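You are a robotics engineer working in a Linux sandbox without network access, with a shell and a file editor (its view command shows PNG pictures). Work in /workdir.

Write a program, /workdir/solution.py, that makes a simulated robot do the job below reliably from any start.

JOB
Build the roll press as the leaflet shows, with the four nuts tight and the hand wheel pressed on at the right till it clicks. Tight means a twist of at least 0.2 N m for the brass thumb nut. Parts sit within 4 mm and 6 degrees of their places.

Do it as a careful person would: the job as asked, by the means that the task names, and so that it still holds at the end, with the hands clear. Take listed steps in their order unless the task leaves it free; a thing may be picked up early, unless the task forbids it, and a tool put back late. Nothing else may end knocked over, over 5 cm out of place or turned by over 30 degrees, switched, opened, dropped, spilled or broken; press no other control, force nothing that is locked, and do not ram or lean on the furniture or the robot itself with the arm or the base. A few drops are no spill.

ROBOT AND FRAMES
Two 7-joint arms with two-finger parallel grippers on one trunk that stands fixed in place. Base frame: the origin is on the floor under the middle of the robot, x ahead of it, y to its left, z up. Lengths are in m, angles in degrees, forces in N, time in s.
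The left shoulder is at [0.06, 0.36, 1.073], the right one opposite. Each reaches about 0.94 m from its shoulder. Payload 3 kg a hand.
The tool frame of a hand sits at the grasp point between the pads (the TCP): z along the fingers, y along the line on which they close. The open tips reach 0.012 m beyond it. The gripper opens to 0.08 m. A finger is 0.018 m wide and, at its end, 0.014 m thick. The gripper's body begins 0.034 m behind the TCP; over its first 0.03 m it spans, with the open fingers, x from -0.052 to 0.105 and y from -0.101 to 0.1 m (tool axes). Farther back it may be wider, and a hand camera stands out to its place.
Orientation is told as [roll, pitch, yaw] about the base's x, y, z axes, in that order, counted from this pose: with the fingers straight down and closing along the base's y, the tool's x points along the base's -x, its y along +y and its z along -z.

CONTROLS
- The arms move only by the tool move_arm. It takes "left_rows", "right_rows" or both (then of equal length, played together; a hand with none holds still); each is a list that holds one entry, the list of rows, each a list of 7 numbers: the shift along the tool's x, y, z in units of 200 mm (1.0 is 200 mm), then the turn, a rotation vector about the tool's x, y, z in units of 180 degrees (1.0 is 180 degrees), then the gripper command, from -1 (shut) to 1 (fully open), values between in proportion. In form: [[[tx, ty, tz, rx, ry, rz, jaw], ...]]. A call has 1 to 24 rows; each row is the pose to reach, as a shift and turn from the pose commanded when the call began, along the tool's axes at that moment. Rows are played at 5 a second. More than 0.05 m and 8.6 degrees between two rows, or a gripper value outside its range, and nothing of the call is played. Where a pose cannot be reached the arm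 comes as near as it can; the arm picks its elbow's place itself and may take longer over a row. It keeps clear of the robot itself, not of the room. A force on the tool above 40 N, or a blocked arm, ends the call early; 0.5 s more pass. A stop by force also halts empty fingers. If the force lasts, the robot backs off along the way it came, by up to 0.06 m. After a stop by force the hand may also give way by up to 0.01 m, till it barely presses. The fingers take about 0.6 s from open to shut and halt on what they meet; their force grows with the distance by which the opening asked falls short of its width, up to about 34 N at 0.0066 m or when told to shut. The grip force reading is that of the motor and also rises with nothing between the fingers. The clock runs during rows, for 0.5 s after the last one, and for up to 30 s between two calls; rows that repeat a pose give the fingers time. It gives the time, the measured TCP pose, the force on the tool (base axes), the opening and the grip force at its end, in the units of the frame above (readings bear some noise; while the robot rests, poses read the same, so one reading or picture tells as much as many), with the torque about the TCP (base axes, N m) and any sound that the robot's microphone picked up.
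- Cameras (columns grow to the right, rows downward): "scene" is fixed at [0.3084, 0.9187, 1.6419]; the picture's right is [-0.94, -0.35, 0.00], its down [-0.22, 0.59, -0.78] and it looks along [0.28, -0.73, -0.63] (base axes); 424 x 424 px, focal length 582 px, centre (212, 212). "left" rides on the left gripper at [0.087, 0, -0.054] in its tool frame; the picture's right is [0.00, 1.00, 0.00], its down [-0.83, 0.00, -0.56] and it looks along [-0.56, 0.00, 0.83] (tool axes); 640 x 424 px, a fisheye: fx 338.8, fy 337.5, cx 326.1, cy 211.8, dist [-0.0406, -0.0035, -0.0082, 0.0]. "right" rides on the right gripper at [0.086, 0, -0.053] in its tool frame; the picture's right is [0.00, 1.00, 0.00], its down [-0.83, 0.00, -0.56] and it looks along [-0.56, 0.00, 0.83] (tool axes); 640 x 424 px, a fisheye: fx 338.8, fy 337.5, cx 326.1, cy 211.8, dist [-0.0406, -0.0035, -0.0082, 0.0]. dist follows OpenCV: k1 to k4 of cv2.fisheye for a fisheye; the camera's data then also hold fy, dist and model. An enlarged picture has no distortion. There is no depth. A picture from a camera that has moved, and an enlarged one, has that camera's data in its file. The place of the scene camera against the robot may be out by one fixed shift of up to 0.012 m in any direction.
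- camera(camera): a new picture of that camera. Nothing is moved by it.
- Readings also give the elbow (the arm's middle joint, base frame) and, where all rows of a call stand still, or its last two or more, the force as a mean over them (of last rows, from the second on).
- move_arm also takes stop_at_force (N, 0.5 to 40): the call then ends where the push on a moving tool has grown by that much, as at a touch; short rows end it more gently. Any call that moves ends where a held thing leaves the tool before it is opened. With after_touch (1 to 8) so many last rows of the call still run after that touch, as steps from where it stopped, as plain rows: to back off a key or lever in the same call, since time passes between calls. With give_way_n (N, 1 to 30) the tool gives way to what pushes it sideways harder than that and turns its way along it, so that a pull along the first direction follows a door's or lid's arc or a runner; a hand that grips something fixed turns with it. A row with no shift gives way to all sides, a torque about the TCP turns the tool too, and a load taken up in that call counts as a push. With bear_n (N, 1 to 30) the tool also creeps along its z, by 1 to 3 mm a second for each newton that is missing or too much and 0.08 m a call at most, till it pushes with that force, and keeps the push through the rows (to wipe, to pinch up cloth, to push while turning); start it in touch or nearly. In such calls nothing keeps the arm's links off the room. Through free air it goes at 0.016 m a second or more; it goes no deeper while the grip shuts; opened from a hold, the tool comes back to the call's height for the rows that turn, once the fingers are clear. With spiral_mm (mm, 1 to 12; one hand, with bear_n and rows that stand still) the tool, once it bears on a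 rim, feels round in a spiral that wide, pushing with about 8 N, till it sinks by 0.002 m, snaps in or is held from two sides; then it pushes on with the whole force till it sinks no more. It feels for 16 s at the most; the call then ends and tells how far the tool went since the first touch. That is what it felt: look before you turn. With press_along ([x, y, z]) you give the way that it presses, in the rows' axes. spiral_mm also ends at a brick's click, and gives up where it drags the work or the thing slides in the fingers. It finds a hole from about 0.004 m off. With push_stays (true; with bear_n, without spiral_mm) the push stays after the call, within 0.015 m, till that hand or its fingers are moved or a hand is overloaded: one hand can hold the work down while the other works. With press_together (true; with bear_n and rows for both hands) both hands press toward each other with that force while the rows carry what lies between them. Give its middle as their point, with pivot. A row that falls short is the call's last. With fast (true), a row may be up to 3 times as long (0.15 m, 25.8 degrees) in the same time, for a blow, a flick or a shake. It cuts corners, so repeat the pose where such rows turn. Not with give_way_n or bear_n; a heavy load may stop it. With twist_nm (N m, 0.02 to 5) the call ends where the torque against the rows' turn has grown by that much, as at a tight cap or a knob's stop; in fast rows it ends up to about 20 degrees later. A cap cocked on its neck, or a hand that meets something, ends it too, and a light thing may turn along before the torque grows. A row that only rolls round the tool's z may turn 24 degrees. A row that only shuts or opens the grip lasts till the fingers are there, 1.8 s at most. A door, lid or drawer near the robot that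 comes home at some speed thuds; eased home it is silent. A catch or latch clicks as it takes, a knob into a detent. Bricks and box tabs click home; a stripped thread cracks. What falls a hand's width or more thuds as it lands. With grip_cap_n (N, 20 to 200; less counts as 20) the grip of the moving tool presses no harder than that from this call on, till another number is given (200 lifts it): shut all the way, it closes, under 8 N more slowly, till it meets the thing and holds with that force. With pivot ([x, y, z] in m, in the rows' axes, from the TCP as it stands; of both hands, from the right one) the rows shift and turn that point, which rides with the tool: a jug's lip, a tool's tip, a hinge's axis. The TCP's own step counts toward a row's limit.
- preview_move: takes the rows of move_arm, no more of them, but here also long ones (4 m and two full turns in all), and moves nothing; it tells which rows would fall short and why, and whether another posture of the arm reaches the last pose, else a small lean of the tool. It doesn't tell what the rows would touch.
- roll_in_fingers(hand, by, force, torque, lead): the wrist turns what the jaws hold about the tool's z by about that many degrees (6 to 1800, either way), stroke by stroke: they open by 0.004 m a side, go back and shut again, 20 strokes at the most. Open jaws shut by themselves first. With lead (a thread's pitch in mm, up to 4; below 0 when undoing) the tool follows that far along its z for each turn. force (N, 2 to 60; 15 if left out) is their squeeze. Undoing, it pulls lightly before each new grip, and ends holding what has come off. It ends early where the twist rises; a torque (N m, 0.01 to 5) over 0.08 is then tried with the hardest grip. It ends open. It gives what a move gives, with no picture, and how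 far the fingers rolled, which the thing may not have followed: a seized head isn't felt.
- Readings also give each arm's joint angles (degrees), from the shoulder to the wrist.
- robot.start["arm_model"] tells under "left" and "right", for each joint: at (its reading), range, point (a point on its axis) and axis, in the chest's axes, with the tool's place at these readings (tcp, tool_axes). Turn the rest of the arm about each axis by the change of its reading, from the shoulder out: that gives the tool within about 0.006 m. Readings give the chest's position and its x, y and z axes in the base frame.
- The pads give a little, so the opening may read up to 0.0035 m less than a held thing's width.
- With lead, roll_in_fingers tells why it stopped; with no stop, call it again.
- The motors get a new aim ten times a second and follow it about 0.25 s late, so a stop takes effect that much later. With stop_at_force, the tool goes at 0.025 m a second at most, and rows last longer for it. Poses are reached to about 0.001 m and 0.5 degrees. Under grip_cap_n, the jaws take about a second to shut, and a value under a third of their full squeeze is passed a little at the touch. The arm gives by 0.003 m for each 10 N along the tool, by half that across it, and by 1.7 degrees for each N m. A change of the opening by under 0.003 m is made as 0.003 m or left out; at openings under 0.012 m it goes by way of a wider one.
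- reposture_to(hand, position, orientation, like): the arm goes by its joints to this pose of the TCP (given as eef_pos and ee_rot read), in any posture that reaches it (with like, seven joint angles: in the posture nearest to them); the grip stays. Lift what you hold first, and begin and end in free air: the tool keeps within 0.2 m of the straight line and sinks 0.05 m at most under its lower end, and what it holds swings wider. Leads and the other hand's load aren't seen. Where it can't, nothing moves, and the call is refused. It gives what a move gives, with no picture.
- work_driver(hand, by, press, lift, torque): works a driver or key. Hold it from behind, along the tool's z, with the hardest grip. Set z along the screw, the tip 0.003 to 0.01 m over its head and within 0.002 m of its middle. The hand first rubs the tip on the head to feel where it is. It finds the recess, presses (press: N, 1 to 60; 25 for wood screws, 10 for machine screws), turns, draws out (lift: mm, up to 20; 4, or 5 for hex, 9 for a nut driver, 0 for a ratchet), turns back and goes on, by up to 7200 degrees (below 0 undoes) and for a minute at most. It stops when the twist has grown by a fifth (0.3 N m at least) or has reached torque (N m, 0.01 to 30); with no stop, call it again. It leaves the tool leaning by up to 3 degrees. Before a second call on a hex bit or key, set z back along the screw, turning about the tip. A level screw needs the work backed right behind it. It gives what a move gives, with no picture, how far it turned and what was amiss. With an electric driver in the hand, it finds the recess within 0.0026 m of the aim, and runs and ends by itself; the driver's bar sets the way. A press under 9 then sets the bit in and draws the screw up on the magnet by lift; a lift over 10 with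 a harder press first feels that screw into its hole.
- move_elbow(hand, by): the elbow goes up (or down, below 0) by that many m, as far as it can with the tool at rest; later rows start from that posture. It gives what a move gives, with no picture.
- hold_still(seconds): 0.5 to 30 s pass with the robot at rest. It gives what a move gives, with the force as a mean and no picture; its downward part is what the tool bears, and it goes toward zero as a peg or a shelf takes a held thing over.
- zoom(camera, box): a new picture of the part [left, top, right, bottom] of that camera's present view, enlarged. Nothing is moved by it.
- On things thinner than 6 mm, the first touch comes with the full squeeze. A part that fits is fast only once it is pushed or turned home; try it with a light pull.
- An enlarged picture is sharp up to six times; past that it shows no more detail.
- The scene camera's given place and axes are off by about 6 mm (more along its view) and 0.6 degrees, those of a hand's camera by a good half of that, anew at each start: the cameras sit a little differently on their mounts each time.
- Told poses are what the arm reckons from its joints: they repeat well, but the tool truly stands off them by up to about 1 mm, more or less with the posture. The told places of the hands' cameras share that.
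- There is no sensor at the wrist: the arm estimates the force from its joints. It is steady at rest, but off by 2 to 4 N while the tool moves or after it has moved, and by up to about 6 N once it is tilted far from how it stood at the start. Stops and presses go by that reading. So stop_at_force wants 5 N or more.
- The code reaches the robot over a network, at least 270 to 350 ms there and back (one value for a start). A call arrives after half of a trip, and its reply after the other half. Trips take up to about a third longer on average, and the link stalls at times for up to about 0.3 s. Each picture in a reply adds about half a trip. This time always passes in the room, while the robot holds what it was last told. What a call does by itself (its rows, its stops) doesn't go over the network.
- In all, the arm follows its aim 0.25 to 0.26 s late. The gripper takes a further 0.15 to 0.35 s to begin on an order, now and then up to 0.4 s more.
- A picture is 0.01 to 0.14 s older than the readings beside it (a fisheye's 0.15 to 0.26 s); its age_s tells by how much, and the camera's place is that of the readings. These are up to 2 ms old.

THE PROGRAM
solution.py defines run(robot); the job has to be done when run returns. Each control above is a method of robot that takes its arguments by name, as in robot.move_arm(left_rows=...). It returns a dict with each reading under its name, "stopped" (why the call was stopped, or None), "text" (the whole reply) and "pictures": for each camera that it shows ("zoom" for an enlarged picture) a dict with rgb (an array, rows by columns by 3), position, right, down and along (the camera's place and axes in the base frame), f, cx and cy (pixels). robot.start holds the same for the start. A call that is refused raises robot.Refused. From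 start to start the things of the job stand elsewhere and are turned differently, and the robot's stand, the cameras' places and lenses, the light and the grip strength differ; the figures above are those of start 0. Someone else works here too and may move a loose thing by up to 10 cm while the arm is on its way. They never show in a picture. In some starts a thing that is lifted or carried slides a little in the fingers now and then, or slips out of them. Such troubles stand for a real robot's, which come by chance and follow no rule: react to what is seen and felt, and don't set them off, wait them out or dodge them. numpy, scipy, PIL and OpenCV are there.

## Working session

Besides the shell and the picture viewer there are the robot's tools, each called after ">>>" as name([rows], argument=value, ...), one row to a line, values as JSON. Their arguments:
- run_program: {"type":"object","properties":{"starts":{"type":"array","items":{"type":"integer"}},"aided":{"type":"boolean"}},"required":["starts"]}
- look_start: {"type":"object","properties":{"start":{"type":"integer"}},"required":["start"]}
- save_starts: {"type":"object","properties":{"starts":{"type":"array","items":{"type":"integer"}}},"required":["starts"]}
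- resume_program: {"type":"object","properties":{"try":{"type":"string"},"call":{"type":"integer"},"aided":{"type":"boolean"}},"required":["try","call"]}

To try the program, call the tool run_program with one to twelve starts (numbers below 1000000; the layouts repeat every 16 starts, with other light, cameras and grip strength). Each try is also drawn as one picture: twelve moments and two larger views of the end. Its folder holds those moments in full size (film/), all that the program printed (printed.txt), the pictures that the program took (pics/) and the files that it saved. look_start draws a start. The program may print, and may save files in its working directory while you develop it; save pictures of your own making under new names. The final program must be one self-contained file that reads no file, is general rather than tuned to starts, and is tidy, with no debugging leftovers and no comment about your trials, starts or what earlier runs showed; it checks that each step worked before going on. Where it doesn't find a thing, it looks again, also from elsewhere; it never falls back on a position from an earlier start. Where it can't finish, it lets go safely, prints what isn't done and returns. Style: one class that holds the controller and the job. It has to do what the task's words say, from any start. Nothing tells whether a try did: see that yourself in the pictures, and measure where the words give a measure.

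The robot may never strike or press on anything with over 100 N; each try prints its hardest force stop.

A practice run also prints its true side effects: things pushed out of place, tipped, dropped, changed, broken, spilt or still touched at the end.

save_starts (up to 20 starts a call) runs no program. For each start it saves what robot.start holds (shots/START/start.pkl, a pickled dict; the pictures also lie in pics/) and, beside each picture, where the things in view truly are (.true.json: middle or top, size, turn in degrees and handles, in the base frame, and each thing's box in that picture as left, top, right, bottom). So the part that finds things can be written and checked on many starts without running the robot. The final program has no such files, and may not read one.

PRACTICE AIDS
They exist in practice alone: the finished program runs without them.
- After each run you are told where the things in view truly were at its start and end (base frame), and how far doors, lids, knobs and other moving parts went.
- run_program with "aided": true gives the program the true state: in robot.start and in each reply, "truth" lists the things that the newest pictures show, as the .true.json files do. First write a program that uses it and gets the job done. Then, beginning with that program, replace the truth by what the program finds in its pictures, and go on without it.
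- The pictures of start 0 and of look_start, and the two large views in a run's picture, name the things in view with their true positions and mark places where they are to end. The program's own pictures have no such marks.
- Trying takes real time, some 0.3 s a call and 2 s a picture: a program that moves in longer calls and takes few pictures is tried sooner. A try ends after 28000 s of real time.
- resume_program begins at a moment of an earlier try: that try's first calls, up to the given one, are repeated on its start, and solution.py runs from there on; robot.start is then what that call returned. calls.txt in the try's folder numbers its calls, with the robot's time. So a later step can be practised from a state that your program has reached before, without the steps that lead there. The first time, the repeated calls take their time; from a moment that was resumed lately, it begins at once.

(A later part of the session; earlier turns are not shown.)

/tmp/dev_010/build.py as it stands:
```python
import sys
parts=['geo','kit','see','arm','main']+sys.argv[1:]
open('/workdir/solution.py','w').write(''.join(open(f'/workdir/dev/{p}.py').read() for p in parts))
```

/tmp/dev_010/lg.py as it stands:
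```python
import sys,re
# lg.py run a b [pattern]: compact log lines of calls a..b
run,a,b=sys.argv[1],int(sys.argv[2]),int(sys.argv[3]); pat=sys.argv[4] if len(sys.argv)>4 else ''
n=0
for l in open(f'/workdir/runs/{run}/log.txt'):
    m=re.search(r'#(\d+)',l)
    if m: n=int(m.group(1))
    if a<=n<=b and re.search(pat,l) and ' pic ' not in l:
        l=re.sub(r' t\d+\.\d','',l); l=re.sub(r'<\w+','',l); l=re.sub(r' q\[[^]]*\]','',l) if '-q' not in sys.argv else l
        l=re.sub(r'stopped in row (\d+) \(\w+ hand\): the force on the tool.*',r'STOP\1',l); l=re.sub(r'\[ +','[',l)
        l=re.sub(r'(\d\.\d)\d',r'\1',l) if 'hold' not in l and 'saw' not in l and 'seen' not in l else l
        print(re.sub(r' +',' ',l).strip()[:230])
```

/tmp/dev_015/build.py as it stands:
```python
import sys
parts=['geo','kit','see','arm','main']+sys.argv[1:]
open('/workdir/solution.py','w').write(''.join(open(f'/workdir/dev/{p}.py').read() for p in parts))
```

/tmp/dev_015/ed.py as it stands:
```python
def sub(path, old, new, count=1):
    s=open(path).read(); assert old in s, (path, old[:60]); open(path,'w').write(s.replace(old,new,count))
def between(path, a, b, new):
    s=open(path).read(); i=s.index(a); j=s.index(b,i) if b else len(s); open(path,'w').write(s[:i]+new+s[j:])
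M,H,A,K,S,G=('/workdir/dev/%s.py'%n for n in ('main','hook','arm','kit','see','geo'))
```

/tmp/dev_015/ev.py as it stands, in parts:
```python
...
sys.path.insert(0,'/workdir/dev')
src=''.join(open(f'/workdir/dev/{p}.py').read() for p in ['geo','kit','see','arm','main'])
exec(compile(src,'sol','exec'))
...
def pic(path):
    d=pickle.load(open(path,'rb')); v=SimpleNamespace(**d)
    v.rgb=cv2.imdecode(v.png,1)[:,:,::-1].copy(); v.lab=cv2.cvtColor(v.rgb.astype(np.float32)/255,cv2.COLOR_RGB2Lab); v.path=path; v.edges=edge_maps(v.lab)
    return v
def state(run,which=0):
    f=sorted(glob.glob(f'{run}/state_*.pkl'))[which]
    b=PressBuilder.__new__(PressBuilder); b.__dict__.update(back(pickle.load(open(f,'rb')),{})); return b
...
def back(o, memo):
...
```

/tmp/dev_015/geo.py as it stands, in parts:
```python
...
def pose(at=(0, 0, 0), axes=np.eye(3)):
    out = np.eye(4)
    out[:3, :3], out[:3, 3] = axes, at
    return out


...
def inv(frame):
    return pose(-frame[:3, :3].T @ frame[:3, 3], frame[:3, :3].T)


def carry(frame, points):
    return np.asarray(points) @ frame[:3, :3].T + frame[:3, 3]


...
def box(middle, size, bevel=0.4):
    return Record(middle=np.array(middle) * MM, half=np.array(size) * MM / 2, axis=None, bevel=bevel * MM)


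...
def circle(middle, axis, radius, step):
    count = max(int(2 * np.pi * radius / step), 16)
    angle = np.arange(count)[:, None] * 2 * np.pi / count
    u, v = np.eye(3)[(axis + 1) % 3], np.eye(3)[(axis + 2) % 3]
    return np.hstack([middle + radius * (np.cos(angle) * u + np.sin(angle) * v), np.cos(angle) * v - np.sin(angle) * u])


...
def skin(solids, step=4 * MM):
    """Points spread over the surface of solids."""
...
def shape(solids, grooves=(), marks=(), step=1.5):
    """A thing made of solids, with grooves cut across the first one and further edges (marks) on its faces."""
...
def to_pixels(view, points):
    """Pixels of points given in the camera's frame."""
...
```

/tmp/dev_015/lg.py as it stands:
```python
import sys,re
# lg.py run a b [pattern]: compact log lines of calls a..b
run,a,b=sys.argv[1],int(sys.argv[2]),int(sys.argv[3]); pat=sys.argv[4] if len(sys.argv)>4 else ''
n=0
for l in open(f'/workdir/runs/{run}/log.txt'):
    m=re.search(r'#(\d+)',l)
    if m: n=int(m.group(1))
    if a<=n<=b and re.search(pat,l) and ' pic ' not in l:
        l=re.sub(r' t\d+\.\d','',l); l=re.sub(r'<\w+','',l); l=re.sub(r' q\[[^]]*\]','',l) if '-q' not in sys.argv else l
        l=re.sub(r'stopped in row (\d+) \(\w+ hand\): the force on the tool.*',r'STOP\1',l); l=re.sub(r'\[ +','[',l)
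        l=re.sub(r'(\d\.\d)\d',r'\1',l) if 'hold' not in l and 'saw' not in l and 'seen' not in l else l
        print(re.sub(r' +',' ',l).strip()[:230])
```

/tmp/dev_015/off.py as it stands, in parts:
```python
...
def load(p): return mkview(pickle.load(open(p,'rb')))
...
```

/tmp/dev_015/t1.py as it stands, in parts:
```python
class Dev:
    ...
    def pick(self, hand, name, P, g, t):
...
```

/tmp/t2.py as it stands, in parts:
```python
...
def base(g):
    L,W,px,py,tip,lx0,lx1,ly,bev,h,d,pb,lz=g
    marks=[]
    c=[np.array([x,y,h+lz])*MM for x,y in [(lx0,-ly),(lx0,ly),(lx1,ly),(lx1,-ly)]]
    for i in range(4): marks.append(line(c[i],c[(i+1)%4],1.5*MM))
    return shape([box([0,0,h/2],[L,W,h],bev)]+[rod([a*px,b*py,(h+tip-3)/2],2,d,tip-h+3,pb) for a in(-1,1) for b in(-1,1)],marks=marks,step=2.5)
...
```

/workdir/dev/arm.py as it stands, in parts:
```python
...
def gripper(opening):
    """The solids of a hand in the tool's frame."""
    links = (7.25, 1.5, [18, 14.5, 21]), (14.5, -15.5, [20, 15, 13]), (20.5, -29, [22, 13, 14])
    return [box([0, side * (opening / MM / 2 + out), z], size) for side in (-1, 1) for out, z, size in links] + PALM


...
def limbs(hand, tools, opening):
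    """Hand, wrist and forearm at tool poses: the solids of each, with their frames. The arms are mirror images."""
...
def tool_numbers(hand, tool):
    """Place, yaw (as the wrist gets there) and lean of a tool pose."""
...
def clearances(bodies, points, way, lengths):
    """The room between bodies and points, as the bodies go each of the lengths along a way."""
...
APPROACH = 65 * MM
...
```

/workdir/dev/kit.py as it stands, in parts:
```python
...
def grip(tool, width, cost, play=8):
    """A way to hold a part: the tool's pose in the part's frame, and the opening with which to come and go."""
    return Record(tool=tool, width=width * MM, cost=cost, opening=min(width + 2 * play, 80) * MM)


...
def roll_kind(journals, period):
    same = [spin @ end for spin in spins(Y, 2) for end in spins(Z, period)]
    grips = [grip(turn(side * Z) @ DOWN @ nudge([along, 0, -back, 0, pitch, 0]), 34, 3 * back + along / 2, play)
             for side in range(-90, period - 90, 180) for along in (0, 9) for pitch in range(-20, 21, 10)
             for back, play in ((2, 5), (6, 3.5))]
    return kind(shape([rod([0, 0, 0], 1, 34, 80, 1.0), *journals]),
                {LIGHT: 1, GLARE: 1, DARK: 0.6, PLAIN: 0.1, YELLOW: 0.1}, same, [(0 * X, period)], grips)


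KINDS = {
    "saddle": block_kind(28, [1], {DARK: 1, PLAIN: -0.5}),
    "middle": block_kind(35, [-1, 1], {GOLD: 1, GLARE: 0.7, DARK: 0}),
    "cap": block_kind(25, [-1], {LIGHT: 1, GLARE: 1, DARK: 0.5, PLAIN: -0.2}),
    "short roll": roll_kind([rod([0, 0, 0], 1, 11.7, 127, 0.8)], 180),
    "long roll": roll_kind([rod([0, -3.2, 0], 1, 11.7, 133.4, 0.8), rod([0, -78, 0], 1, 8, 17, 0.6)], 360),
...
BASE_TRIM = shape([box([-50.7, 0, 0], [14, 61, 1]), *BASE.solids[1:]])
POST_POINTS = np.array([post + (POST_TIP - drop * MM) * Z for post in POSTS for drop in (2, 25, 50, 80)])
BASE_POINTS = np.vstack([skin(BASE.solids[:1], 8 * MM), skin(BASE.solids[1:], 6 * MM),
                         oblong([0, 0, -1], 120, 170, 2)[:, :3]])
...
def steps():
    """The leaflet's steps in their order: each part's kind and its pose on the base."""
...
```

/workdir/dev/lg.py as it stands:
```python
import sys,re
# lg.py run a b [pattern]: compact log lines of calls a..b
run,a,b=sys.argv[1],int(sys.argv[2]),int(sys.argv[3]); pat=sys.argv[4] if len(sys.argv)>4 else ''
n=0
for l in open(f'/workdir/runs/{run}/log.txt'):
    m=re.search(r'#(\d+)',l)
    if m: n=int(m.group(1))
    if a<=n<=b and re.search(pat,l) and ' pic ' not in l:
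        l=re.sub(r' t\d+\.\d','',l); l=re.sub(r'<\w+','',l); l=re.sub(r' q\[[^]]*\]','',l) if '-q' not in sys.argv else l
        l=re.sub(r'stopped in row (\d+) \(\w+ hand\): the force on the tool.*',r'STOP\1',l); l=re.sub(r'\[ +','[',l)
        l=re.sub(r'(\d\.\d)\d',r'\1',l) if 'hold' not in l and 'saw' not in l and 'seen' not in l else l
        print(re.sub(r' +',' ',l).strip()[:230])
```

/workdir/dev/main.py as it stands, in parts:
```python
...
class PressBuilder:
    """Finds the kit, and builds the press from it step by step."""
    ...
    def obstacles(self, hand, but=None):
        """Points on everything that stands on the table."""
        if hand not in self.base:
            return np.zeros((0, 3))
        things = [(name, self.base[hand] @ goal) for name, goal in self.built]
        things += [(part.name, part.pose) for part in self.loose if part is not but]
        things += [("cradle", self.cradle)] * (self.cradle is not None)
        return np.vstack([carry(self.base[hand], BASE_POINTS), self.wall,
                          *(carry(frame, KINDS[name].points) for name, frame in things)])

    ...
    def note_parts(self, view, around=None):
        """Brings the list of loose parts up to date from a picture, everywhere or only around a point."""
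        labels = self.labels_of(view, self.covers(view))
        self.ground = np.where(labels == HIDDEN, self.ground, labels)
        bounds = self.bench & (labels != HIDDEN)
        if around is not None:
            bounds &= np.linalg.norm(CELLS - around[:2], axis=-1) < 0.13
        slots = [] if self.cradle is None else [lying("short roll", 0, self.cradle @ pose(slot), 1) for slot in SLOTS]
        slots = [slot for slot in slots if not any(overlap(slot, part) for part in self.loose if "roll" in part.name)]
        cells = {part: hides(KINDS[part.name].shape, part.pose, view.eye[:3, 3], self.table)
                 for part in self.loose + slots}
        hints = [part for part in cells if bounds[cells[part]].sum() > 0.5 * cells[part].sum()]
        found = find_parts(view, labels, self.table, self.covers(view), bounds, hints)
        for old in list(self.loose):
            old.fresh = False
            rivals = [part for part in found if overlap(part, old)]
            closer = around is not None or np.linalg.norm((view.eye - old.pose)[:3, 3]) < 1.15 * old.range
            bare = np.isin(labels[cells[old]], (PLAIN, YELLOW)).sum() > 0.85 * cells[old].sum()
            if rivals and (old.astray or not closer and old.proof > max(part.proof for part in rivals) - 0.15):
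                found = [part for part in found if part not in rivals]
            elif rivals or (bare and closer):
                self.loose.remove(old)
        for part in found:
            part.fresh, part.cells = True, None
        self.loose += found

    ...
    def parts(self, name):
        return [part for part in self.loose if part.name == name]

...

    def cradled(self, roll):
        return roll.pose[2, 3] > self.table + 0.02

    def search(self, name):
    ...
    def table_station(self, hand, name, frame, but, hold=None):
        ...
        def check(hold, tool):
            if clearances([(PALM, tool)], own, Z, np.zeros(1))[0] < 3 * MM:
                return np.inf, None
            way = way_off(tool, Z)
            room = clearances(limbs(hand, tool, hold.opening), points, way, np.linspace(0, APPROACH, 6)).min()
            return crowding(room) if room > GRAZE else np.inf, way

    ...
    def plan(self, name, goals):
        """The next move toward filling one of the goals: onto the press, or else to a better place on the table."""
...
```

```bash
cd /workdir; python3 dev/lg.py 018_start65 55 180 '!!|==|plan|confirm|STOP|stopped|pick_up|saw' | cut -c1-210 | head -70
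```

```text
#55 l pick_up 656.6 59.4 784.7 -103 24 -6 e[-0.4 0.3 -0.8 ] 0.1 F[-0.4 2.3 -1.7] w20.0
== short roll #63 real268
plan[4.1s] short roll right c42 w34 pick 767.7 -207.2 765.5 80 0 -0 -> press 779.1 91.1 810.3 90 -0 -34
saw[1.4s] shor/0(769,-200,170) s0.84 f0.62; long/0(704,-188,-10) s0.73 f0.44 | n 15 -> 15
#68 r pick_up 767.7 -208.6 804.7 80 0 -0 e[0.6 -0.1 0.2] 0.2 F[-0.4 0.7 -0.7] w43.9
#69 r pick_up 766.6 -208.8 765.3 80 0 -0 e[-0.4 -0.3 -0.1] 0.3 F[-0.3 0.9 0.6] w43.9
#70 r set_jaws 766.7 -208.9 765.7 80 0 -0 e[-0.1 -0.3 0.2] 0.2 F[-0.3 1. 0.7] w33.6
#71 r pick_up 766.6 -208.7 790.4 80 -0 0 e[-0.2 -0.0 -0.1] 0.2 F[0.1 0.2 -6.7] w33.6
!! DEVDROP short roll 768.4 -174.7 825.3 81 -0 -4
!! setback: the short roll has slipped out
saw[3.3s] nut/0(843,-73,0) s1.00 f0.84; spri/0(751,-83,0) s0.99 f0.91; spri/0(648,-19,0) s1.00 f0.85; nut/0(596,-39,0) s0.94 f0.87; shor/0(782,-155,-12) s0.42 f0.53; spri/0(787,-323,0) s0.93 f0.94; spri/0(746,-
!! about[17s] short roll [776.7 -167.2 761.6] tip 0 s0.6 [([0.77, -0.17, 0.73], 90)]
== short roll #88 real382
plan[4.2s] short roll right c41 w34 pick 774.8 -176.0 763.7 77 -0 0 -> press 779.1 91.1 810.3 90 -0 -34
confirm False
#91 r pick_up 774.7 -176.3 802.8 77 0 -0 e[-0.0 -0.3 0.1] 0.2 F[-1. -0.1 0.3] w43.9
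#92 r pick_up 774.9 -176.1 763.3 77 0 -0 e[0.1 -0.1 -0.3] 0.2 F[0.8 1. -0.4] w43.9
#93 r set_jaws 775.0 -176.2 763.4 77 0 -0 e[0.1 -0.1 -0.1] 0.2 F[1.2 1.1 -0.5] w40.5
#94 r set_jaws 775.0 -176.2 763.4 77 0 -0 e[0.1 -0.1 -0.1] 0.1 F[1.2 1.2 -0.6] w44.4
#95 r pick_up 774.7 -176.2 828.4 77 0 -0 e[-0.2 -0.0 -0.0] 0.1 F[-0.5 1.3 -0.7] w44.4
!! setback: the grip is not on the part
saw[4.7s] nut/0(843,-73,0) s1.00 f0.81; spri/0(751,-83,0) s1.00 f0.91; nut/0(596,-39,0) s0.94 f0.91; spri/0(648,-19,0) s1.00 f0.85; long/0(782,-154,-12) s0.40 f0.56; spri/0(746,-419,0) s0.86 f0.99; spri/0(787,-
!! about[12s] short roll [776.6 -167.2 761.9] tip 0 s0.6 [([0.76, -0.17, 0.73], 90)]
== short roll #109 real487
plan[8.6s] short roll right c98 w34 pick 776.7 -167.3 764.0 -103 20 -4 -> TABLE 639.9 70.0 759.4 120 -16 -12
confirm True
#113 r pick_up 776.4 -167.0 802.7 -103 19 -5 e[-0.0 -0.0 -0.2] 0.3 F[-0.8 1.5 -0.5] w43.9
#114 r pick_up 777.0 -167.1 763.8 -103 19 -5 e[0.5 -0.1 -0.1] 0.3 F[-1.3 0.8 0.2] w43.9
#115 r set_jaws 777.0 -167.2 763.9 -103 20 -4 e[0.3 -0.2 -0.0] 0.4 F[-1. 0.5 0. ] w40.5
#116 r set_jaws 777.0 -167.1 763.9 -103 20 -4 e[0.2 -0.0 -0.0] 0.3 F[-1.2 0.5 0. ] w44.4
#117 r pick_up 776.2 -167.5 828.7 -103 20 -4 e[-0.6 -0.4 -0.2] 0.2 F[-0.1 0.2 -1.8] w44.4
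!! setback: the grip is not on the part
saw[3.6s] shor/0(779,-167,-12) s0.66 f0.57; nut/0(843,-73,0) s1.00 f0.86; spri/0(751,-83,0) s0.99 f0.95; spri/0(648,-19,0) s1.00 f0.89; spri/0(787,-323,0) s0.94 f0.95; nut/0(596,-39,0) s0.93 f0.88; spri/0(746,-
!! about[16s] short roll [776.7 -167.0 761.7] tip 0 s0.6 [([0.76, -0.17, 0.73], 90)]
== short roll #131 real593
plan[7.1s] short roll right c101 w34 pick 774.8 -175.8 763.7 77 0 0 -> press 779.1 91.1 810.3 90 -0 -34
confirm True
#134 r pick_up 775.0 -176.1 802.5 77 -0 -0 e[0.1 -0.2 -0.2] 0.2 F[-0.8 0.3 -0.9] w43.9
#135 r pick_up 774.7 -176.0 763.5 77 -0 -0 e[-0.1 -0.1 -0.2] 0.2 F[0.2 0.3 0.2] w43.9
#136 r set_jaws 774.8 -176.1 763.6 77 -0 -0 e[-0. -0.2 -0.0] 0.2 F[0.3 0.2 0.2] w40.5
#137 r set_jaws 774.7 -176.1 763.6 77 -0 -0 e[-0.1 -0.1 -0.0] 0.1 F[0.2 0.3 0.2] w44.4
#138 r pick_up 774.8 -176.3 828.7 77 -0 -0 e[0.0 -0.3 0.0] 0.1 F[0.1 1. -1.1] w44.4
!! setback: the grip is not on the part
saw[4.5s] shor/0(779,-167,-12) s0.62 f0.56; nut/0(842,-73,0) s0.99 f0.85; spri/0(647,-19,0) s0.99 f0.96; spri/0(751,-83,0) s1.00 f0.95; nut/0(596,-39,0) s0.93 f0.89; spri/0(787,-324,0) s0.92 f0.95; spri/0(746,-
!! about[11s] short roll [776.7 -166.8 761.6] tip 0 s0.6 [([0.76, -0.17, 0.73], 90)]
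== short roll #152 real689
plan[8.2s] short roll right c123 w34 pick 774.9 -166.5 767.3 74 -24 -12 -> TABLE 639.8 69.9 763.4 120 -16 -12
confirm True
#155 r pick_up 763.7 -164.1 804.3 74 -24 -12 e[0.3 0.0 -0.1 ] 0.4 F[0.5 0.5 -1.9] w40.9
#156 r pick_up 773.3 -166.7 772.7 74 -24 -12 e[-1.8 0.0 5.3] 0.3 F[-0.8 0.6 -0.7] w40.9 STOP1
#157 r set_jaws 773.4 -166.6 772.6 74 -24 -12 e[0.1 0.1 -0.1] 0.1 F[-1.1 0.5 -0.3] w40.9
#158 r pick_up 753.4 -162.5 833.9 74 -24 -12 e[-0.3 -0.2 -0.5] 0.2 F[0.2 -0.1 -1.5] w40.9
!! setback: STOP1
saw[3.3s] shor/0(779,-167,-12) s0.62 f0.55; nut/0(843,-73,0) s1.00 f0.88; spri/0(648,-19,0) s1.00 f0.95; spri/0(751,-83,0) s1.00 f0.94; nut/0(596,-39,0) s0.93 f0.91; spri/0(787,-324,0) s0.92 f0.96; spri/0(746,-
!! about[21s] short roll [776.8 -167.1 761.7] tip 0 s0.6 [([0.77, -0.17, 0.73], 90)]
== short roll #172 real786
plan[8.9s] short roll right c132 w34 pick 778.6 -167.5 767.4 74 24 12 -> TABLE 639.1 69.5 763.3 122 22 2
confirm True
#175 r pick_up 790.4 -170.5 804.6 74 24 12 e[0.3 -0.3 0.0] 0.1 F[-0.8 2.5 -1.7] w40.9
#176 r pick_up 780.5 -168.4 774.5 73 24 12 e[2.1 -0.9 7.0] 0.1 F[0.6 0.6 0.3] w40.9 STOP1
#177 r set_jaws 780.4 -168.1 774.5 74 24 12 e[-0.1 0.3 0. ] 0.1 F[0.6 0.6 0.4] w40.9
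#178 r pick_up 800.0 -172.0 836.8 74 24 12 e[-0.0 0.7 0.4] 0.1 F[-0.6 0.3 0.7] w40.9
!! setback: STOP1
```

```bash
cd /workdir; python3 dev/lg.py 018_start55 55 403 '!!|==|plan|confirm|stopped|hold' | cut -c1-190 | head -90
```

```text
hold saddle [-0.05 -0.74 1.51] [-0.07 -0.09 -0.1 ] True
== short roll #63 real231
plan[10.0s] short roll right c108 w34 pick 841.3 -77.5 764.6 -54 7 -10 -> TABLE 640.1 -176.0 758.6 60 1 2
#68 r pick_up 840.7 -77.9 765.6 -53 7 -10 e[0.0 -1.2 0.9] 0.3 F[-0.5 0.8 2.5] w44.1 STOP1
hold short roll [-0.33 0.11 0.84] [-0. -0.14 0.16] True
plan[0.5s] short roll left c21 w34 pick 639.8 -175.9 758.6 -120 -3 -5 -> press 779.5 200.0 808.2 -90 0 -0
confirm False
!! DEVDROP short roll 690.8 -38.9 855.5 -109 -2 -3
!! setback: the short roll has slipped out
!! about[17s] short roll [796.3 -119.1 761.6] tip 0 s0.6 [([0.72, -0.1, 0.77], 90)]
== short roll #103 real414
plan[3.6s] short roll right c64 w34 pick 796.4 -119.2 763.7 123 0 0 -> TABLE 648.0 -74.0 758.6 90 0 -0
confirm True
hold short roll [1.37 0.19 -1.53] [-0.01 -1.51 0.09] True
#112 r set_down 648.1 -73.0 786.2 90 -0 0 e[-0.0 -0.3 30.2 ] 1.4 F[-1.2 -1.5 -4.3] w33.4 STOP1
plan[0.5s] short roll left c18 w34 pick 648.0 -74.0 758.6 -90 0 -0 -> press 779.5 200.0 808.2 -90 0 -0
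confirm False
#122 l pick_up 648.4 -74.1 784.7 -90 -0 -0 e[0.4 -0.1 26.1] 0.4 F[-2.1 -1.1 2.8] w43.7 STOP1
!! setback: STOP1
!! about[16s] short roll None [([0.61, -0.07, 0.77], 90)]
!! about[39s] short roll [641.9 -72.2 756.3] tip 0 s0.5 []
== short roll #165 real680
plan[7.0s] short roll left c49 w34 pick 646.1 -64.2 762.2 -111 13 8 -> press 779.5 209.0 812.2 -90 10 -0
confirm False
#171 l pick_up 653.0 -66.4 792.9 -111 13 8 e[6.8 -2.1 30.7] 0.2 F[1.2 -0.6 4.3] w40.5 STOP1
!! setback: STOP1
!! about[12s] short roll None [([0.61, -0.07, 0.77], 90)]
!! about[20s] short roll None [([0.61, -0.07, 0.77], 90)]
!! about[42s] short roll [642.0 -72.2 756.6 ] tip 0 s0.5 []
== short roll #227 real1021
plan[7.0s] short roll left c51 w34 pick 638.8 -80.7 758.6 70 -11 -0 -> press 779.5 209.0 808.2 -90 10 -0
confirm True
#234 l pick_up 637.0 -82.1 783.6 70 -11 -0 e[-1.5 -0.0 25.0] 0.3 F[0.8 -2.2 2.3] w43.7 STOP1
!! setback: STOP1
!! about[28s] short roll [642.0 -71.9 756.0] tip 0 s0.5 [([0.61, -0.07, 0.77], 90)]
== short roll #251 real1143
plan[7.0s] short roll left c101 w34 pick 640.9 -71.5 761.9 -110 -4 -11 -> press 779.5 200.0 812.2 -90 0 -0
confirm True
#258 l pick_up 638.9 -68.3 777.4 -110 -4 -12 e[-2.5 2.4 15.5] 0.3 F[0.4 -2.1 -0.3] w40.5 STOP1
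!! setback: STOP1
!! about[23s] short roll None [([0.61, -0.07, 0.77], 90)]
!! about[20s] short roll None [([0.61, -0.07, 0.77], 90)]
!! about[25s] short roll None []
== short roll #314 real1444
!! search short roll
!! about[24s] short roll None [([0.61, -0.07, 0.77], 90)]
!! about[14s] short roll None [([0.61, -0.07, 0.77], 90)]
!! about[19s] short roll [641.7 -72.2 756.3] tip 0 s0.5 [([0.61, -0.07, 0.77], 90)]
plan[8.0s] short roll left c109 w34 pick 646.0 -64.2 762.3 -111 13 8 -> press 779.5 209.0 812.2 -90 10 -0
confirm False
#400 l pick_up 652.6 -65.9 792.7 -111 13 7 e[6.6 -1.7 30.4] 0.4 F[0.5 -0.3 2.8] w40.7 STOP1
!! setback: STOP1
```

```bash
cd /workdir; export OMP_NUM_THREADS=1; grep -n "saw\|!!\|==" runs/018_start55/log.txt | sed -n 1,22p | python3 -c "
import sys,re
for l in sys.stdin:
    if 'saw' in l: print(l.split(':')[0],'saw',[x for x in re.findall(r'(\w+/\d\([^)]*\) s[\d.]+)',l) if x[:3] in('lon','sho','cap')])
    else: print(l.strip()[:150])
"; ls runs/018_start65 | tr '\n' ' ' | cut -c1-1500
cat > /tmp/b1.py <<'E'
exec(open('/workdir/dev/ev.py').read())
run='/workdir/runs/018_start65'; b=state(run,-1)
fs=sorted(glob.glob(run+'/p*_sights_of.pkl'))[:6]
row=[]
for f in fs:
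    v=pic(f); at=b.cradle[:3,3]
    px=to_pixels(v,carry(inv(v.eye),at)); r=0.1/np.linalg.norm(at-v.eye[:3,3])*338
    g=np.stack(np.meshgrid(*[np.linspace(-r,r,440)]*2),-1)+px
    row.append(cv2.remap(np.ascontiguousarray(v.rgb[:,:,::-1]),*np.moveaxis(g.astype(np.float32),-1,0),cv2.INTER_CUBIC))
cv2.imwrite('/tmp/o.png',np.vstack([np.hstack(row[:3]),np.hstack(row[3:])]))
print(b.cradle)
E
python3 /tmp/b1.py
```

```text
38 saw ['cap/0(626,669,79) s0.81']
39 saw ['cap/0(668,263,117) s0.63']
40 saw []
41 saw ['shor/0(842,-77,-144) s0.74', 'long/0(789,-116,36) s0.74']
42:== saddle #35 t90.6 real125
46 saw ['cap/0(626,669,79) s0.84']
61:== saddle #49 t131.3 real185
65 saw []
80:== short roll #63 t159.1 real231
85 saw ['shor/0(841,-76,-144) s0.80']
98 saw []
110:!! DEVDROP short roll 690.8 -38.9 855.5 -109 -2 -3
112:!! setback: the short roll has slipped out
117 saw ['cap/0(667,262,117) s0.88', 'shor/0(711,-110,161) s0.76', 'long/0(806,-128,32) s0.53']
130:!! about[17s] short roll [ 796.37 -119.17  761.69] tip 0 s0.66 [([0.712, -0.11, 0.757], 90)]
131:== short roll #103 t270.0 real414
148 saw []
159:!! setback: stopped in row 1 (left hand): the force on the tool changed by as much as was asked; the commanded pose now lies on the row's line, as
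163 saw []
176:!! about[16s] short roll None [([0.671, -0.097, 0.757], 90)]
203:!! about[39s] short roll [641.9  -72.27 756.31] tip 0 s0.54 []
204:== short roll #165 t471.8 real680
calls.txt film film.png log.txt p001_survey_views.pkl p002_survey_views.pkl p003_survey_views.pkl p004_survey_views.pkl p005_calibrate.pkl p006_calibrate.pkl p007_calibrate.pkl p008_calibrate.pkl p009_calibrate.pkl p010_calibrate.pkl p011_calibrate.pkl p012_calibrate.pkl p013_calibrate.pkl p014_calibrate.pkl p015_calibrate.pkl p016_calibrate.pkl p017_approach.pkl p018_check_hold.pkl p019_shortfall.pkl p020_approach.pkl p021_check_hold.pkl p022_shortfall.pkl p023_approach.pkl p024_look_over.pkl p025_sights_of.pkl p026_sights_of.pkl p027_sights_of.pkl p028_sights_of.pkl p029_sights_of.pkl p030_sights_of.pkl p031_approach.pkl p032_look_over.pkl p033_sights_of.pkl p034_sights_of.pkl p035_sights_of.pkl p036_sights_of.pkl p037_sights_of.pkl p038_sights_of.pkl p039_approach.pkl p040_look_over.pkl p041_sights_of.pkl p042_sights_of.pkl p043_sights_of.pkl p044_sights_of.pkl p045_sights_of.pkl p046_sights_of.pkl p047_approach.pkl p048_look_over.pkl p049_sights_of.pkl p050_sights_of.pkl p051_sights_of.pkl p052_sights_of.pkl p053_sights_of.pkl p054_sights_of.pkl p055_approach.pkl p056_look_over.pkl p057_sights_of.pkl p058_sights_of.pkl p059_sights_of.pkl p060_sights_of.pkl p061_sights_of.pkl p062_sights_of.pkl p063_approach.pkl pics printed.txt solution.py state_0035_sadd.pkl state_0049_sadd.pkl state_0063_shor.pkl state_0076_about.pkl state_0088_shor.pkl state_0097_about.pkl state_0109_shor.pkl state_0119_about.pkl state_0131_shor.pkl state_0140_about.pkl state_0152_shor.pkl state_0160_a
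[[ 0.98   0.198  0.     0.737]
 [-0.198  0.98   0.    -0.193]
 [ 0.     0.     1.     0.742]
 [ 0.     0.     0.     1.   ]]
```

View /tmp/o.png

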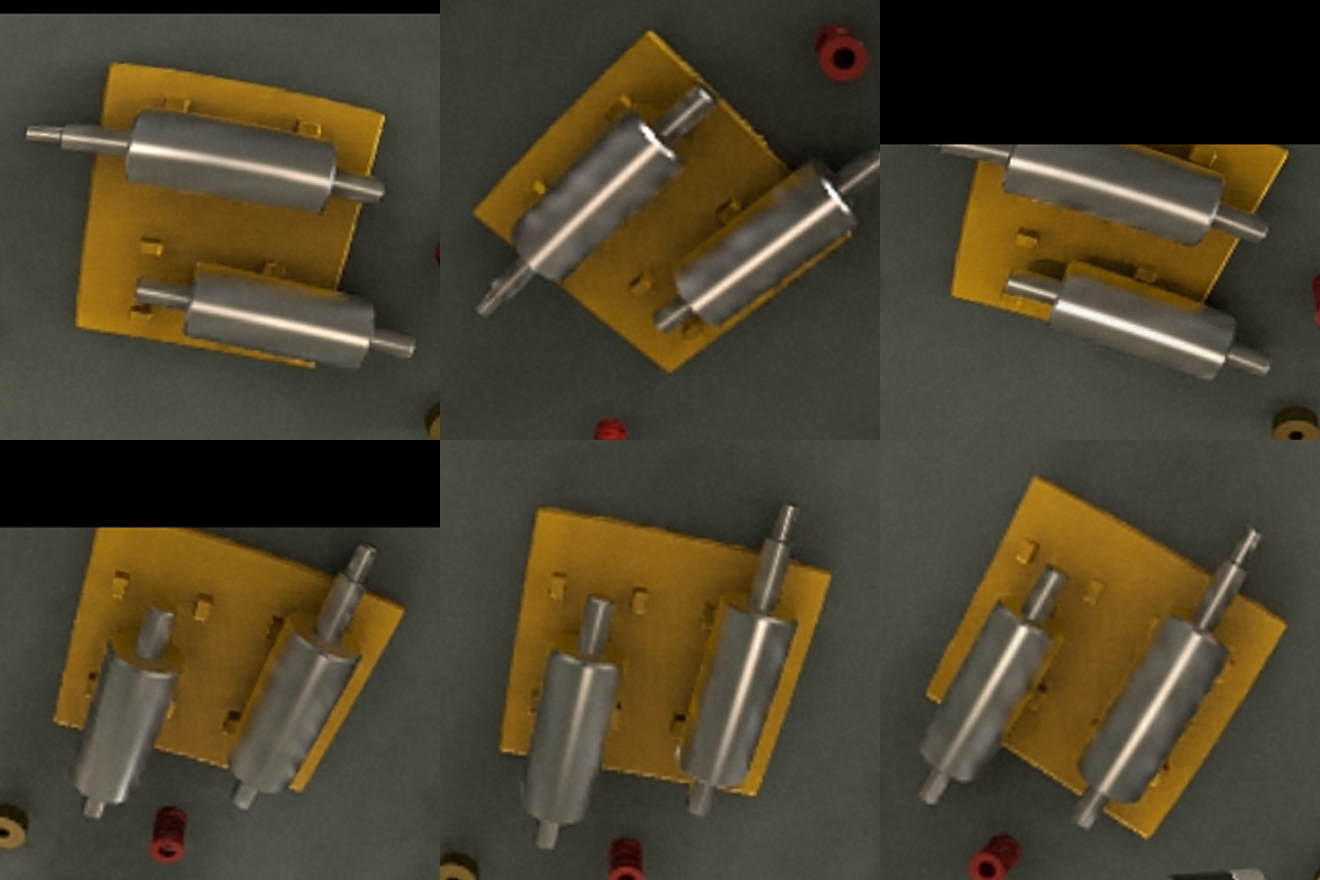

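```bash
cd /workdir; export OMP_NUM_THREADS=1; sed -n '/^GRAZE\|^APPROACH\|^SLIDE_OFF\|^STAND_OFF/p' dev/arm.py; sed -n '/^def limbs/,$p' dev/arm.py | head -150; cat dev/ev2.py | head -40
```

```text
APPROACH = 65 * MM
STAND_OFF = 16 * MM
SLIDE_OFF = 22 * MM
GRAZE = -3 * MM
def limbs(hand, tools, opening):
    """Hand, wrist and forearm at tool poses: the solids of each, with their frames. The arms are mirror images."""
    wrist, forearm = forearm_of(hand, tools)
    across = unit(np.cross(tools[..., :3, 2], forearm))
    frames = [tools.copy(), tools.copy(), tools.copy()]
    for frame, along in zip(frames[1:], (tools[..., :3, 2], forearm)):
        frame[..., :3, :] = np.stack([np.cross(across, along), across, along, wrist], -1)
    return [(solids, frame * [1, SIDES[hand], 1, 1])
            for solids, frame in zip((gripper(opening), WRIST, FOREARM), frames)]


def tool_numbers(hand, tool):
    """Place, yaw (as the wrist gets there) and lean of a tool pose."""
    axis = np.cross(-Z, tool[:3, 2])
    lean = unit(axis) * np.degrees(np.arctan2(np.linalg.norm(axis), -tool[2, 2]))
    rough = heading(tool[:3, 3] - SHOULDERS[hand]) - 45 * SIDES[hand] + wrist_angles(hand, tool)[1]
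    yaw = rough + wrap(heading((turn(-lean) @ tool @ DOWN)[:3, 0]) - rough)
    return np.array([*tool[:3, 3], yaw, *lean[:2]])


def between(start, end, step):
    """The tool's numbers from after the start up to the end, in steps that a row may take."""
    change = end - start
    count = int(max(np.linalg.norm(change[:3]) / step, (abs(change[3]) + np.linalg.norm(change[4:])) / 7.5)) + 1
    return np.linspace(start, end, count + 1)[1:]


def pose_of(numbers):
    return tool_pose(numbers[:3], numbers[3], numbers[4:])


def awkwardness(hand, tools):
    """A cost for tool poses that lean, stretch the arm, straighten the wrist or turn it far."""
    spare, (bend, roll, swivel) = spare_reach(hand, tools) / MM, np.abs(wrist_angles(hand, tools))
    lean = np.degrees(np.arccos(np.clip(-tools[..., 2, 2], -1, 1)))
    return (0.4 * lean + np.maximum(25 - spare, 0) + 1.5 * np.maximum(30 - bend, 0) + 0.02 * roll
            + 0.7 * np.maximum(roll - 120, 0) + 10 * np.maximum(roll - 147, 0) + 5 * np.maximum(swivel - 115, 0))


def strain(hand, tools):
    """How awkward tool poses are for an arm; inf where it cannot take them."""
    _, roll, swivel = np.abs(wrist_angles(hand, tools))
    able = (spare_reach(hand, tools) > 2 * MM) & (roll < 152) & (swivel < 140) & (tools[..., 2, 2] < 0.09)
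    return np.where(able, awkwardness(hand, tools), np.inf)


def lowest(bodies):
    """The height of the lowest point of bodies, which are solids with their frame or frames."""
    return np.min([frames[..., 2, 3] + frames[..., 2, :3] @ solid.middle - np.abs(frames[..., 2, :3]) @ solid.half
                   for solids, frames in bodies for solid in solids], 0)


def least_gaps(bodies, points):
    """The room between bodies and a few points, for many frames at once."""
    gaps = []
    for solids, frames in bodies:
        local = (points - frames[:, None, :3, 3]) @ frames[:, :3, :3]
        gaps += [gap_to(solid, local).min(1) for solid in solids]
    return np.min(gaps, 0)


def clearances(bodies, points, way, lengths):
    """The room between bodies and points, as the bodies go each of the lengths along a way."""
    room = np.full(len(lengths), 0.02)
    for solids, frame in bodies:
        local, step = carry(inv(frame), points), frame[:3, :3].T @ way
        for solid in solids:
            middle, half = solid.middle + step * lengths[-1] / 2, solid.half + np.abs(step) * lengths[-1] / 2
            near = local[(np.abs(local - middle) < half + 0.01).all(1)]
            if len(near):
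                room = np.minimum(room, gap_to(solid, near - lengths[:, None, None] * step).min(1))
    return room


def height_over(bodies, points, margin):
    """How far bodies must rise to pass over all points."""
    rise = 0.0
    for solids, frame in bodies:
        for solid in solids:
            middle, half = carry(frame, solid.middle), np.abs(frame[:3, :3]) @ solid.half + margin
            under = points[(np.abs(points[:, :2] - middle[:2]) < half[:2]).all(1)]
            down = np.where(np.abs(frame[2, :3]) < 1e-6, 1e-6, -frame[2, :3])
            ends = [(solid.middle + side * (solid.half + margin) - carry(inv(frame), under)) / down for side in (-1, 1)]
            enters, leaves = np.minimum(*ends).max(1), np.maximum(*ends).min(1)
            rise = max(rise, leaves[enters < leaves].max(initial=0))
    return rise


# ---------------------------------------------------------------- choosing grips

APPROACH = 65 * MM
STAND_OFF = 16 * MM
SLIDE_OFF = 22 * MM
GRAZE = -3 * MM


def way_off(tools, way):
    """The direction nearest to a way in which open fingers slide off what lies between them."""
    closing = tools[..., :3, 1]
    return unit(way - dot(closing, way)[..., None] * closing)


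def slides_off(tools, way):
    """Whether open fingers can be drawn off a part more or less along a way."""
    return np.abs(dot(tools[..., :3, 1], way)) < 0.75


class Station:
    """All the ways in which a hand can hold a part at one pose. Their room is checked only when asked for."""

    def __init__(self, hand, kind, frame, extra, check):
        self.hand, self.kind, self.frame, self.check = hand, kind, frame, check
        self.tools = frame @ kind.tools
        self.costs = strain(hand, self.tools)
        for hold, tools, costs in zip(kind.grips, self.tools, self.costs):
            able = np.isfinite(costs)
            if able.any():
                costs[able] += extra(hold, tools[able])
        self.least = self.costs.min(1)
        self.known = {}

    def best(self, number):
        """The cheapest tool pose for one grip, with its cost and what the check found."""
        if number not in self.known:
            best = Record(cost=np.inf)
            for way in np.argsort(self.costs[number])[:30]:
                if self.costs[number, way] >= best.cost:
                    break
                tool = self.tools[number, way]
                penalty, detail = self.check(self.kind.grips[number], tool)
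                if self.costs[number, way] + penalty < best.cost:
                    best = Record(cost=self.costs[number, way] + penalty, tool=tool, detail=detail,
                                  frame=self.frame @ self.kind.same[way])
            self.known[number] = best
        return self.known[number]

    def close_to(self, tool):
        """The cheapest tool pose for the first grip among those that are turned little from a given one."""
        cosines = ((self.tools[..., :3, :3] * tool[:3, :3]).sum((-1, -2)) - 1) / 2
        angles = np.degrees(np.arccos(np.clip(cosines, -1, 1)))
        self.costs += np.where(angles < 35, angles, np.inf)
        return self.best(0)


def grip_bounds(source, target):
    return source.least + target.least + [hold.cost for hold in source.kind.grips]


def cheapest_move(source, target, ceiling=np.inf):
    """The best grip with which one hand takes a part from one station to another, if any costs under the ceiling."""
exec(open('/workdir/dev/ev.py').read())
from multiprocessing import Pool
def nums(hand,t):
    n=tool_numbers(hand,t); return f'{n[0]*1000:.0f},{n[1]*1000:.0f},{n[2]*1000:.0f} y{n[3]:.0f} l{np.hypot(n[4],n[5]):.0f} sp{spare_reach(hand,t)*1000:.0f}'
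def one(run):
  b=state(run)
  if True:
    b.bench=np.abs(CELLS[...,0]-0.75)<0.2; b.cradle=None; b.loose=[]; b.ground=np.full(CELLS.shape[:2],HIDDEN,np.uint8)
    V=pics(run,'survey_views')
    for v in V: v.eye=v.told@b.fix[v.hand]
    b.map_table(V)
  out=run; tot=0
  for step in steps():
    name,goals=step[0][0],[g for _,g in step]
    n=0
    while goals and n<8:
      t=time.time(); m=b.plan(name,goals); n+=1; tot=max(tot,time.time()-t)
      if not m: out+=f'\n  NO {name}'; break
      if m.cost>float(sys.argv[1]) or m.goal is None: out+=f'\n  {name[:5]} {m.hand[0]} c{m.cost:.0f} w{m.grip.width*1000:.0f} {nums(m.hand,m.pick.tool)} -> {"TABLE" if m.goal is None else "press"} {nums(m.hand,m.place.tool)}'
      b.loose.remove(m.part); b.aim[m.hand]=m.place.tool
      if m.goal is None:
        b.loose.append(lying(name,*resting(KINDS[name],m.place.frame)))
      else:
        goals=[g for g in goals if g is not m.goal]; b.built.append((name,m.goal if name!='nut' else pose([*m.goal[:2,3],NUT_DOWN])))
  return out+f'\n  slowest {tot:.1f}s'
if __name__=='__main__':
  cv2.setNumThreads(1)
  for o in Pool(2).map(one,sys.argv[2:]): print(o)
```

```bash
cd /workdir; export OMP_NUM_THREADS=1; cat > /tmp/b2.py <<'E'
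exec(open('/workdir/dev/ev.py').read())
run='/workdir/runs/018_start65'; b=state(run,-1)
pegs=shape([box([x+s*18,y,8],[5,8,12]) for x in(-33,33) for s in(-1,1) for y in(-28,28)],step=1.2)
fs=sorted(glob.glob(run+'/p*_sights_of.pkl'))[:6]
row=[]
for f in [fs[0],fs[1],fs[4]]:
    v=pic(f); at=b.cradle[:3,3]
    px=to_pixels(v,carry(inv(v.eye),at)); r=0.075/np.linalg.norm(at-v.eye[:3,3])*338
    g=np.stack(np.meshgrid(*[np.linspace(-r,r,500)]*2),-1)+px
    im=cv2.remap(np.ascontiguousarray(v.rgb[:,:,::-1]),*np.moveaxis(g.astype(np.float32),-1,0),cv2.INTER_CUBIC)
    for s in pegs.solids:
        c=np.array([[a,b_,c_] for a in(-1,1) for b_ in(-1,1) for c_ in (-1,1)])*s.half+s.middle
        for p in (to_pixels(v,carry(inv(v.eye)@b.cradle,c))-px+r)/(2*r)*499: cv2.circle(im,tuple(np.round(p).astype(int)),1,(255,0,0),-1)
    row.append(im)
cv2.imwrite('/tmp/o.png',np.hstack(row))
E
python3 /tmp/b2.py
```

```text
(no output)
```

View /tmp/o.png

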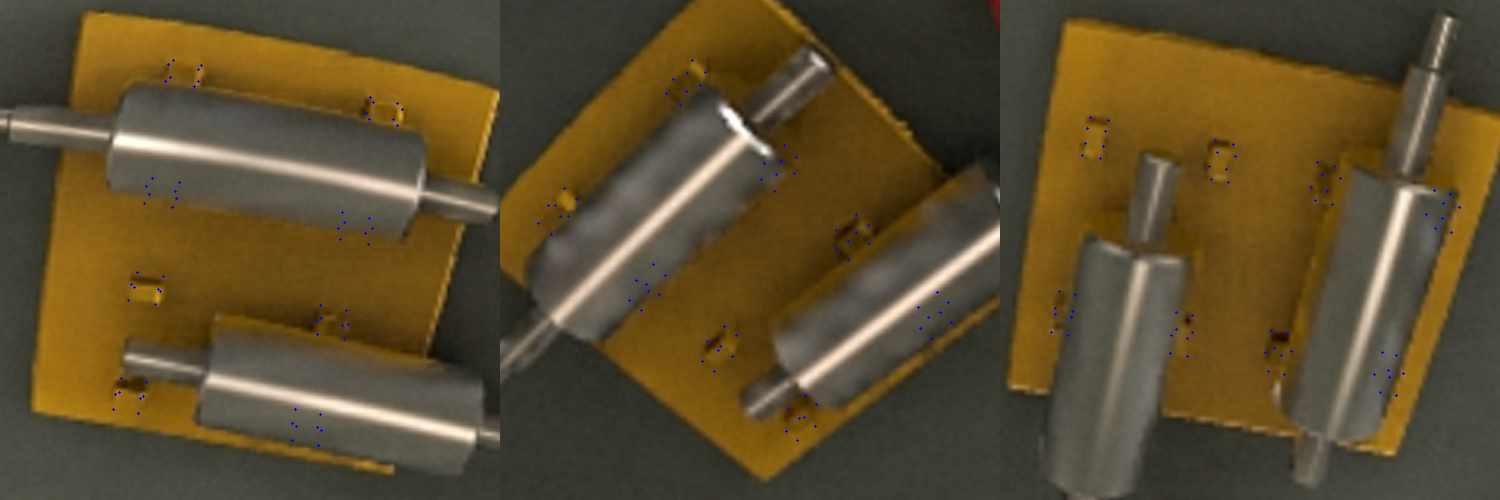

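```bash
cd /workdir; export OMP_NUM_THREADS=1; R="runs/015_start32 runs/015_start33 runs/015_start34 runs/015_start35 runs/015_start36 runs/015_start37 runs/015_start38 runs/015_start39 runs/015_start42 runs/015_start43 runs/015_start45 runs/015_start46"; cp -r dev /tmp/dev_018; sed -n '/^def crowding/,/^$/p' dev/arm.py; (timeout 280 python3 dev/ev2.py 45 $R > /tmp/plan_before.txt); python3 - <<'E'
exec(open('/workdir/dev/ed.py').read())
sub(K,"""POST_POINTS =""","""CRADLE_POINTS = np.vstack([KINDS["cradle"].points, skin([box([x, y, 8], [5, 8, 12]) for x in (-51, -15, 15, 51)
                                                         for y in (-28, 28)])])
POST_POINTS =""")
sub(K,"for along in (0, 9) for pitch in range(-20, 21, 10)","for along in (0, 9, 16) for pitch in range(-20, 21, 10)")
sub(K,"34, 3 * back + along / 2, play)","34, 3 * back + along ** 2 / 18, play)")
sub(M,"""        things += [("cradle", self.cradle)] * (self.cradle is not None)
        return np.vstack([carry(self.base[hand], BASE_POINTS), self.wall,
""","""        cradle = [] if self.cradle is None else [carry(self.cradle, CRADLE_POINTS)]
        return np.vstack([carry(self.base[hand], BASE_POINTS), self.wall, *cradle,
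""")
sub(M,"""            room = clearances(limbs(hand, tool, hold.opening), points, way, np.linspace(0, APPROACH, 6)).min()
            return""","""            room = min(*clearances(limbs(hand, tool, hold.opening), points, way, np.linspace(0, APPROACH, 6)),
                       *clearances([(gripper(hold.width), tool)], points, way, np.zeros(1)))
            return""")
sub(M,"""            if rivals and (old.astray or not closer and old.proof > max(part.proof for part in rivals) - 0.15):""",
"""            settled = old.astray or self.cradled(old) and not any(map(self.cradled, rivals))
            if rivals and (settled or not closer and old.proof > max(part.proof for part in rivals) - 0.15):""")
sub(M,"""    def cradled(self, roll):
        return roll.pose[2, 3] > self.table + 0.02
""","""    def cradled(self, part):
        return "roll" in part.name and part.pose[2, 3] > self.table + 0.02
""")
E
(timeout 280 python3 dev/ev2.py 45 $R > /tmp/plan_after.txt); diff <(grep -v slowest /tmp/plan_before.txt) <(grep -v slowest /tmp/plan_after.txt); grep slowest /tmp/plan_after.txt | tr '\n' ' '
```

```text
def crowding(room):
    """The cost of having little room."""
    return 3 * max(6 - room / MM, 0) + 20 * max(1 - room / MM, 0)
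```

```bash
cd /workdir; export OMP_NUM_THREADS=1; wc /tmp/plan_before.txt /tmp/plan_after.txt; R="runs/015_start32 runs/015_start33 runs/015_start34 runs/015_start35 runs/015_start36 runs/015_start37 runs/015_start38 runs/015_start39 runs/015_start42 runs/015_start43 runs/015_start45 runs/015_start46"
mkdir -p /tmp/old && sed "s#/workdir/dev/{p}#/tmp/dev_018/{p}#" dev/ev.py > /tmp/old/ev.py
cat > /tmp/p1.py <<'E'
import sys
exec(open(sys.argv[1]).read())
def nums(hand,t):
    n=tool_numbers(hand,t); return f'{n[0]*1000:.0f},{n[1]*1000:.0f},{n[2]*1000:.0f} y{n[3]:.0f} l{np.hypot(n[4],n[5]):.0f}'
cv2.setNumThreads(1)
for run in sys.argv[2:]:
    for tag,name,k in (('shor','short roll',1),('long','long roll',3)):
        f=sorted(glob.glob(f'{run}/state_*_{tag}.pkl'))[:1]
        if not f: continue
        b=PressBuilder.__new__(PressBuilder); b.__dict__.update(back(pickle.load(open(f[0],'rb')),{}))
        if not b.parts(name): continue
        t=time.time(); m=b.plan(name,[steps()[k][0][1]])
        print(run[-2:],tag,m and f'{m.hand[0]} c{m.cost:.0f} g{m.grip.cost:.0f} {nums(m.hand,m.pick.tool)} {"T" if m.goal is None else "P"}',f'{time.time()-t:.0f}s',flush=True)
E
python3 /tmp/p1.py /tmp/old/ev.py $R > /tmp/pb.txt & python3 /tmp/p1.py dev/ev.py $R > /tmp/pa.txt; wait; paste /tmp/pb.txt /tmp/pa.txt
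```

```text
0 0 0 /tmp/plan_before.txt
0 0 0 /tmp/plan_after.txt
0 0 0 total
32 shor r c56 g18 891,-385,769 y91 l16 P 5s	32 shor r c56 g18 891,-385,769 y91 l16 P 6s
32 long r c17 g10 827,-395,765 y91 l0 P 0s	32 long r c17 g10 827,-395,765 y91 l0 P 0s
33 shor r c42 g10 768,-208,765 y80 l0 P 3s	33 shor r c43 g10 768,-208,765 y80 l0 P 5s
33 long r c42 g10 703,-196,765 y80 l0 P 3s	33 long r c42 g10 703,-196,765 y80 l0 P 4s
34 shor r c72 g18 905,-346,769 y98 l16 P 2s	34 shor r c72 g18 905,-346,769 y98 l16 P 3s
34 long r c19 g10 842,-363,765 y97 l4 P 0s	34 long r c19 g6 841,-354,765 y97 l2 P 0s
35 shor r c128 g22 904,-243,769 y-82 l18 P 6s	35 shor r c128 g22 904,-243,769 y-82 l18 P 7s
35 long r c22 g10 843,-271,765 y98 l4 P 0s	35 long r c24 g10 843,-271,765 y98 l4 P 1s
36 shor r c36 g6 869,-410,765 y83 l10 P 4s	36 shor r c36 g6 869,-410,765 y83 l10 P 5s
36 long r c17 g10 804,-410,765 y82 l0 P 0s	36 long r c18 g10 804,-410,765 y82 l0 P 0s
37 shor r c47 g10 815,-220,766 y108 l0 P 10s	37 shor r c47 g10 815,-220,766 y108 l0 P 14s
37 long r c20 g10 752,-241,766 y108 l0 P 1s	37 long r c22 g6 750,-233,766 y108 l10 P 1s
38 shor r c50 g22 858,-309,769 y97 l8 P 11s	38 shor r c54 g22 858,-309,769 y97 l8 P 15s
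39 shor r c108 g6 843,-79,765 y125 l16 T 10s	39 shor r c108 g6 843,-79,765 y125 l16 T 13s
42 shor r c46 g10 807,-297,765 y81 l0 P 9s	42 shor r c50 g10 807,-297,765 y81 l0 P 15s
42 long r c19 g10 741,-288,765 y82 l0 P 1s	42 long r c21 g6 743,-279,765 y82 l10 P 1s
43 shor r c18 g6 809,-366,765 y96 l0 P 0s	43 shor r c18 g6 809,-366,765 y96 l0 P 1s
43 long r c18 g10 745,-381,765 y95 l0 P 0s	43 long r c19 g6 744,-372,765 y95 l0 P 0s
45 shor r c111 g22 906,-269,769 y103 l18 P 6s	45 shor r c111 g22 906,-269,769 y103 l18 P 10s
45 long r c22 g10 845,-285,765 y103 l4 P 0s	45 long r c25 g10 845,-285,765 y103 l4 P 1s
46 shor r c19 g6 821,-403,766 y92 l0 P 0s	46 shor r c19 g6 821,-403,766 y92 l0 P 1s
46 long r c18 g10 756,-415,766 y92 l0 P 0s	46 long r c18 g6 756,-406,766 y92 l0 P 0s
```

```bash
cd /workdir; export OMP_NUM_THREADS=1; cat > /tmp/p2.py <<'E'
exec(open('/workdir/dev/ev.py').read())
b=PressBuilder.__new__(PressBuilder); b.__dict__.update(back(pickle.load(open('/workdir/runs/018_start65/state_0088_shor.pkl','rb')),{}))
m=b.plan('short roll',[steps()[1][0][1]]); print(m.cost,m.grip.cost,m.goal is None,(inv(b.cradle)@m.pick.tool)[:3,3]*1000,tool_numbers(m.hand,m.pick.tool))
E
python3 /tmp/p2.py; python3 dev/build.py; python3 dev/lint.py | grep -v "unused local"; python3 dev/build.py hook r_roll
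```

```text
102.42106115504245 22.5 False [33.305 24.377 25.202] [ 0.775 -0.176  0.768 77.223 -0.     0.   ]
unused globals ['PressBuilder']
Record unused methods []
Station unused methods []
Setback unused methods []
PressBuilder unused methods ['build']
 unknown self. set()
long lines []
```

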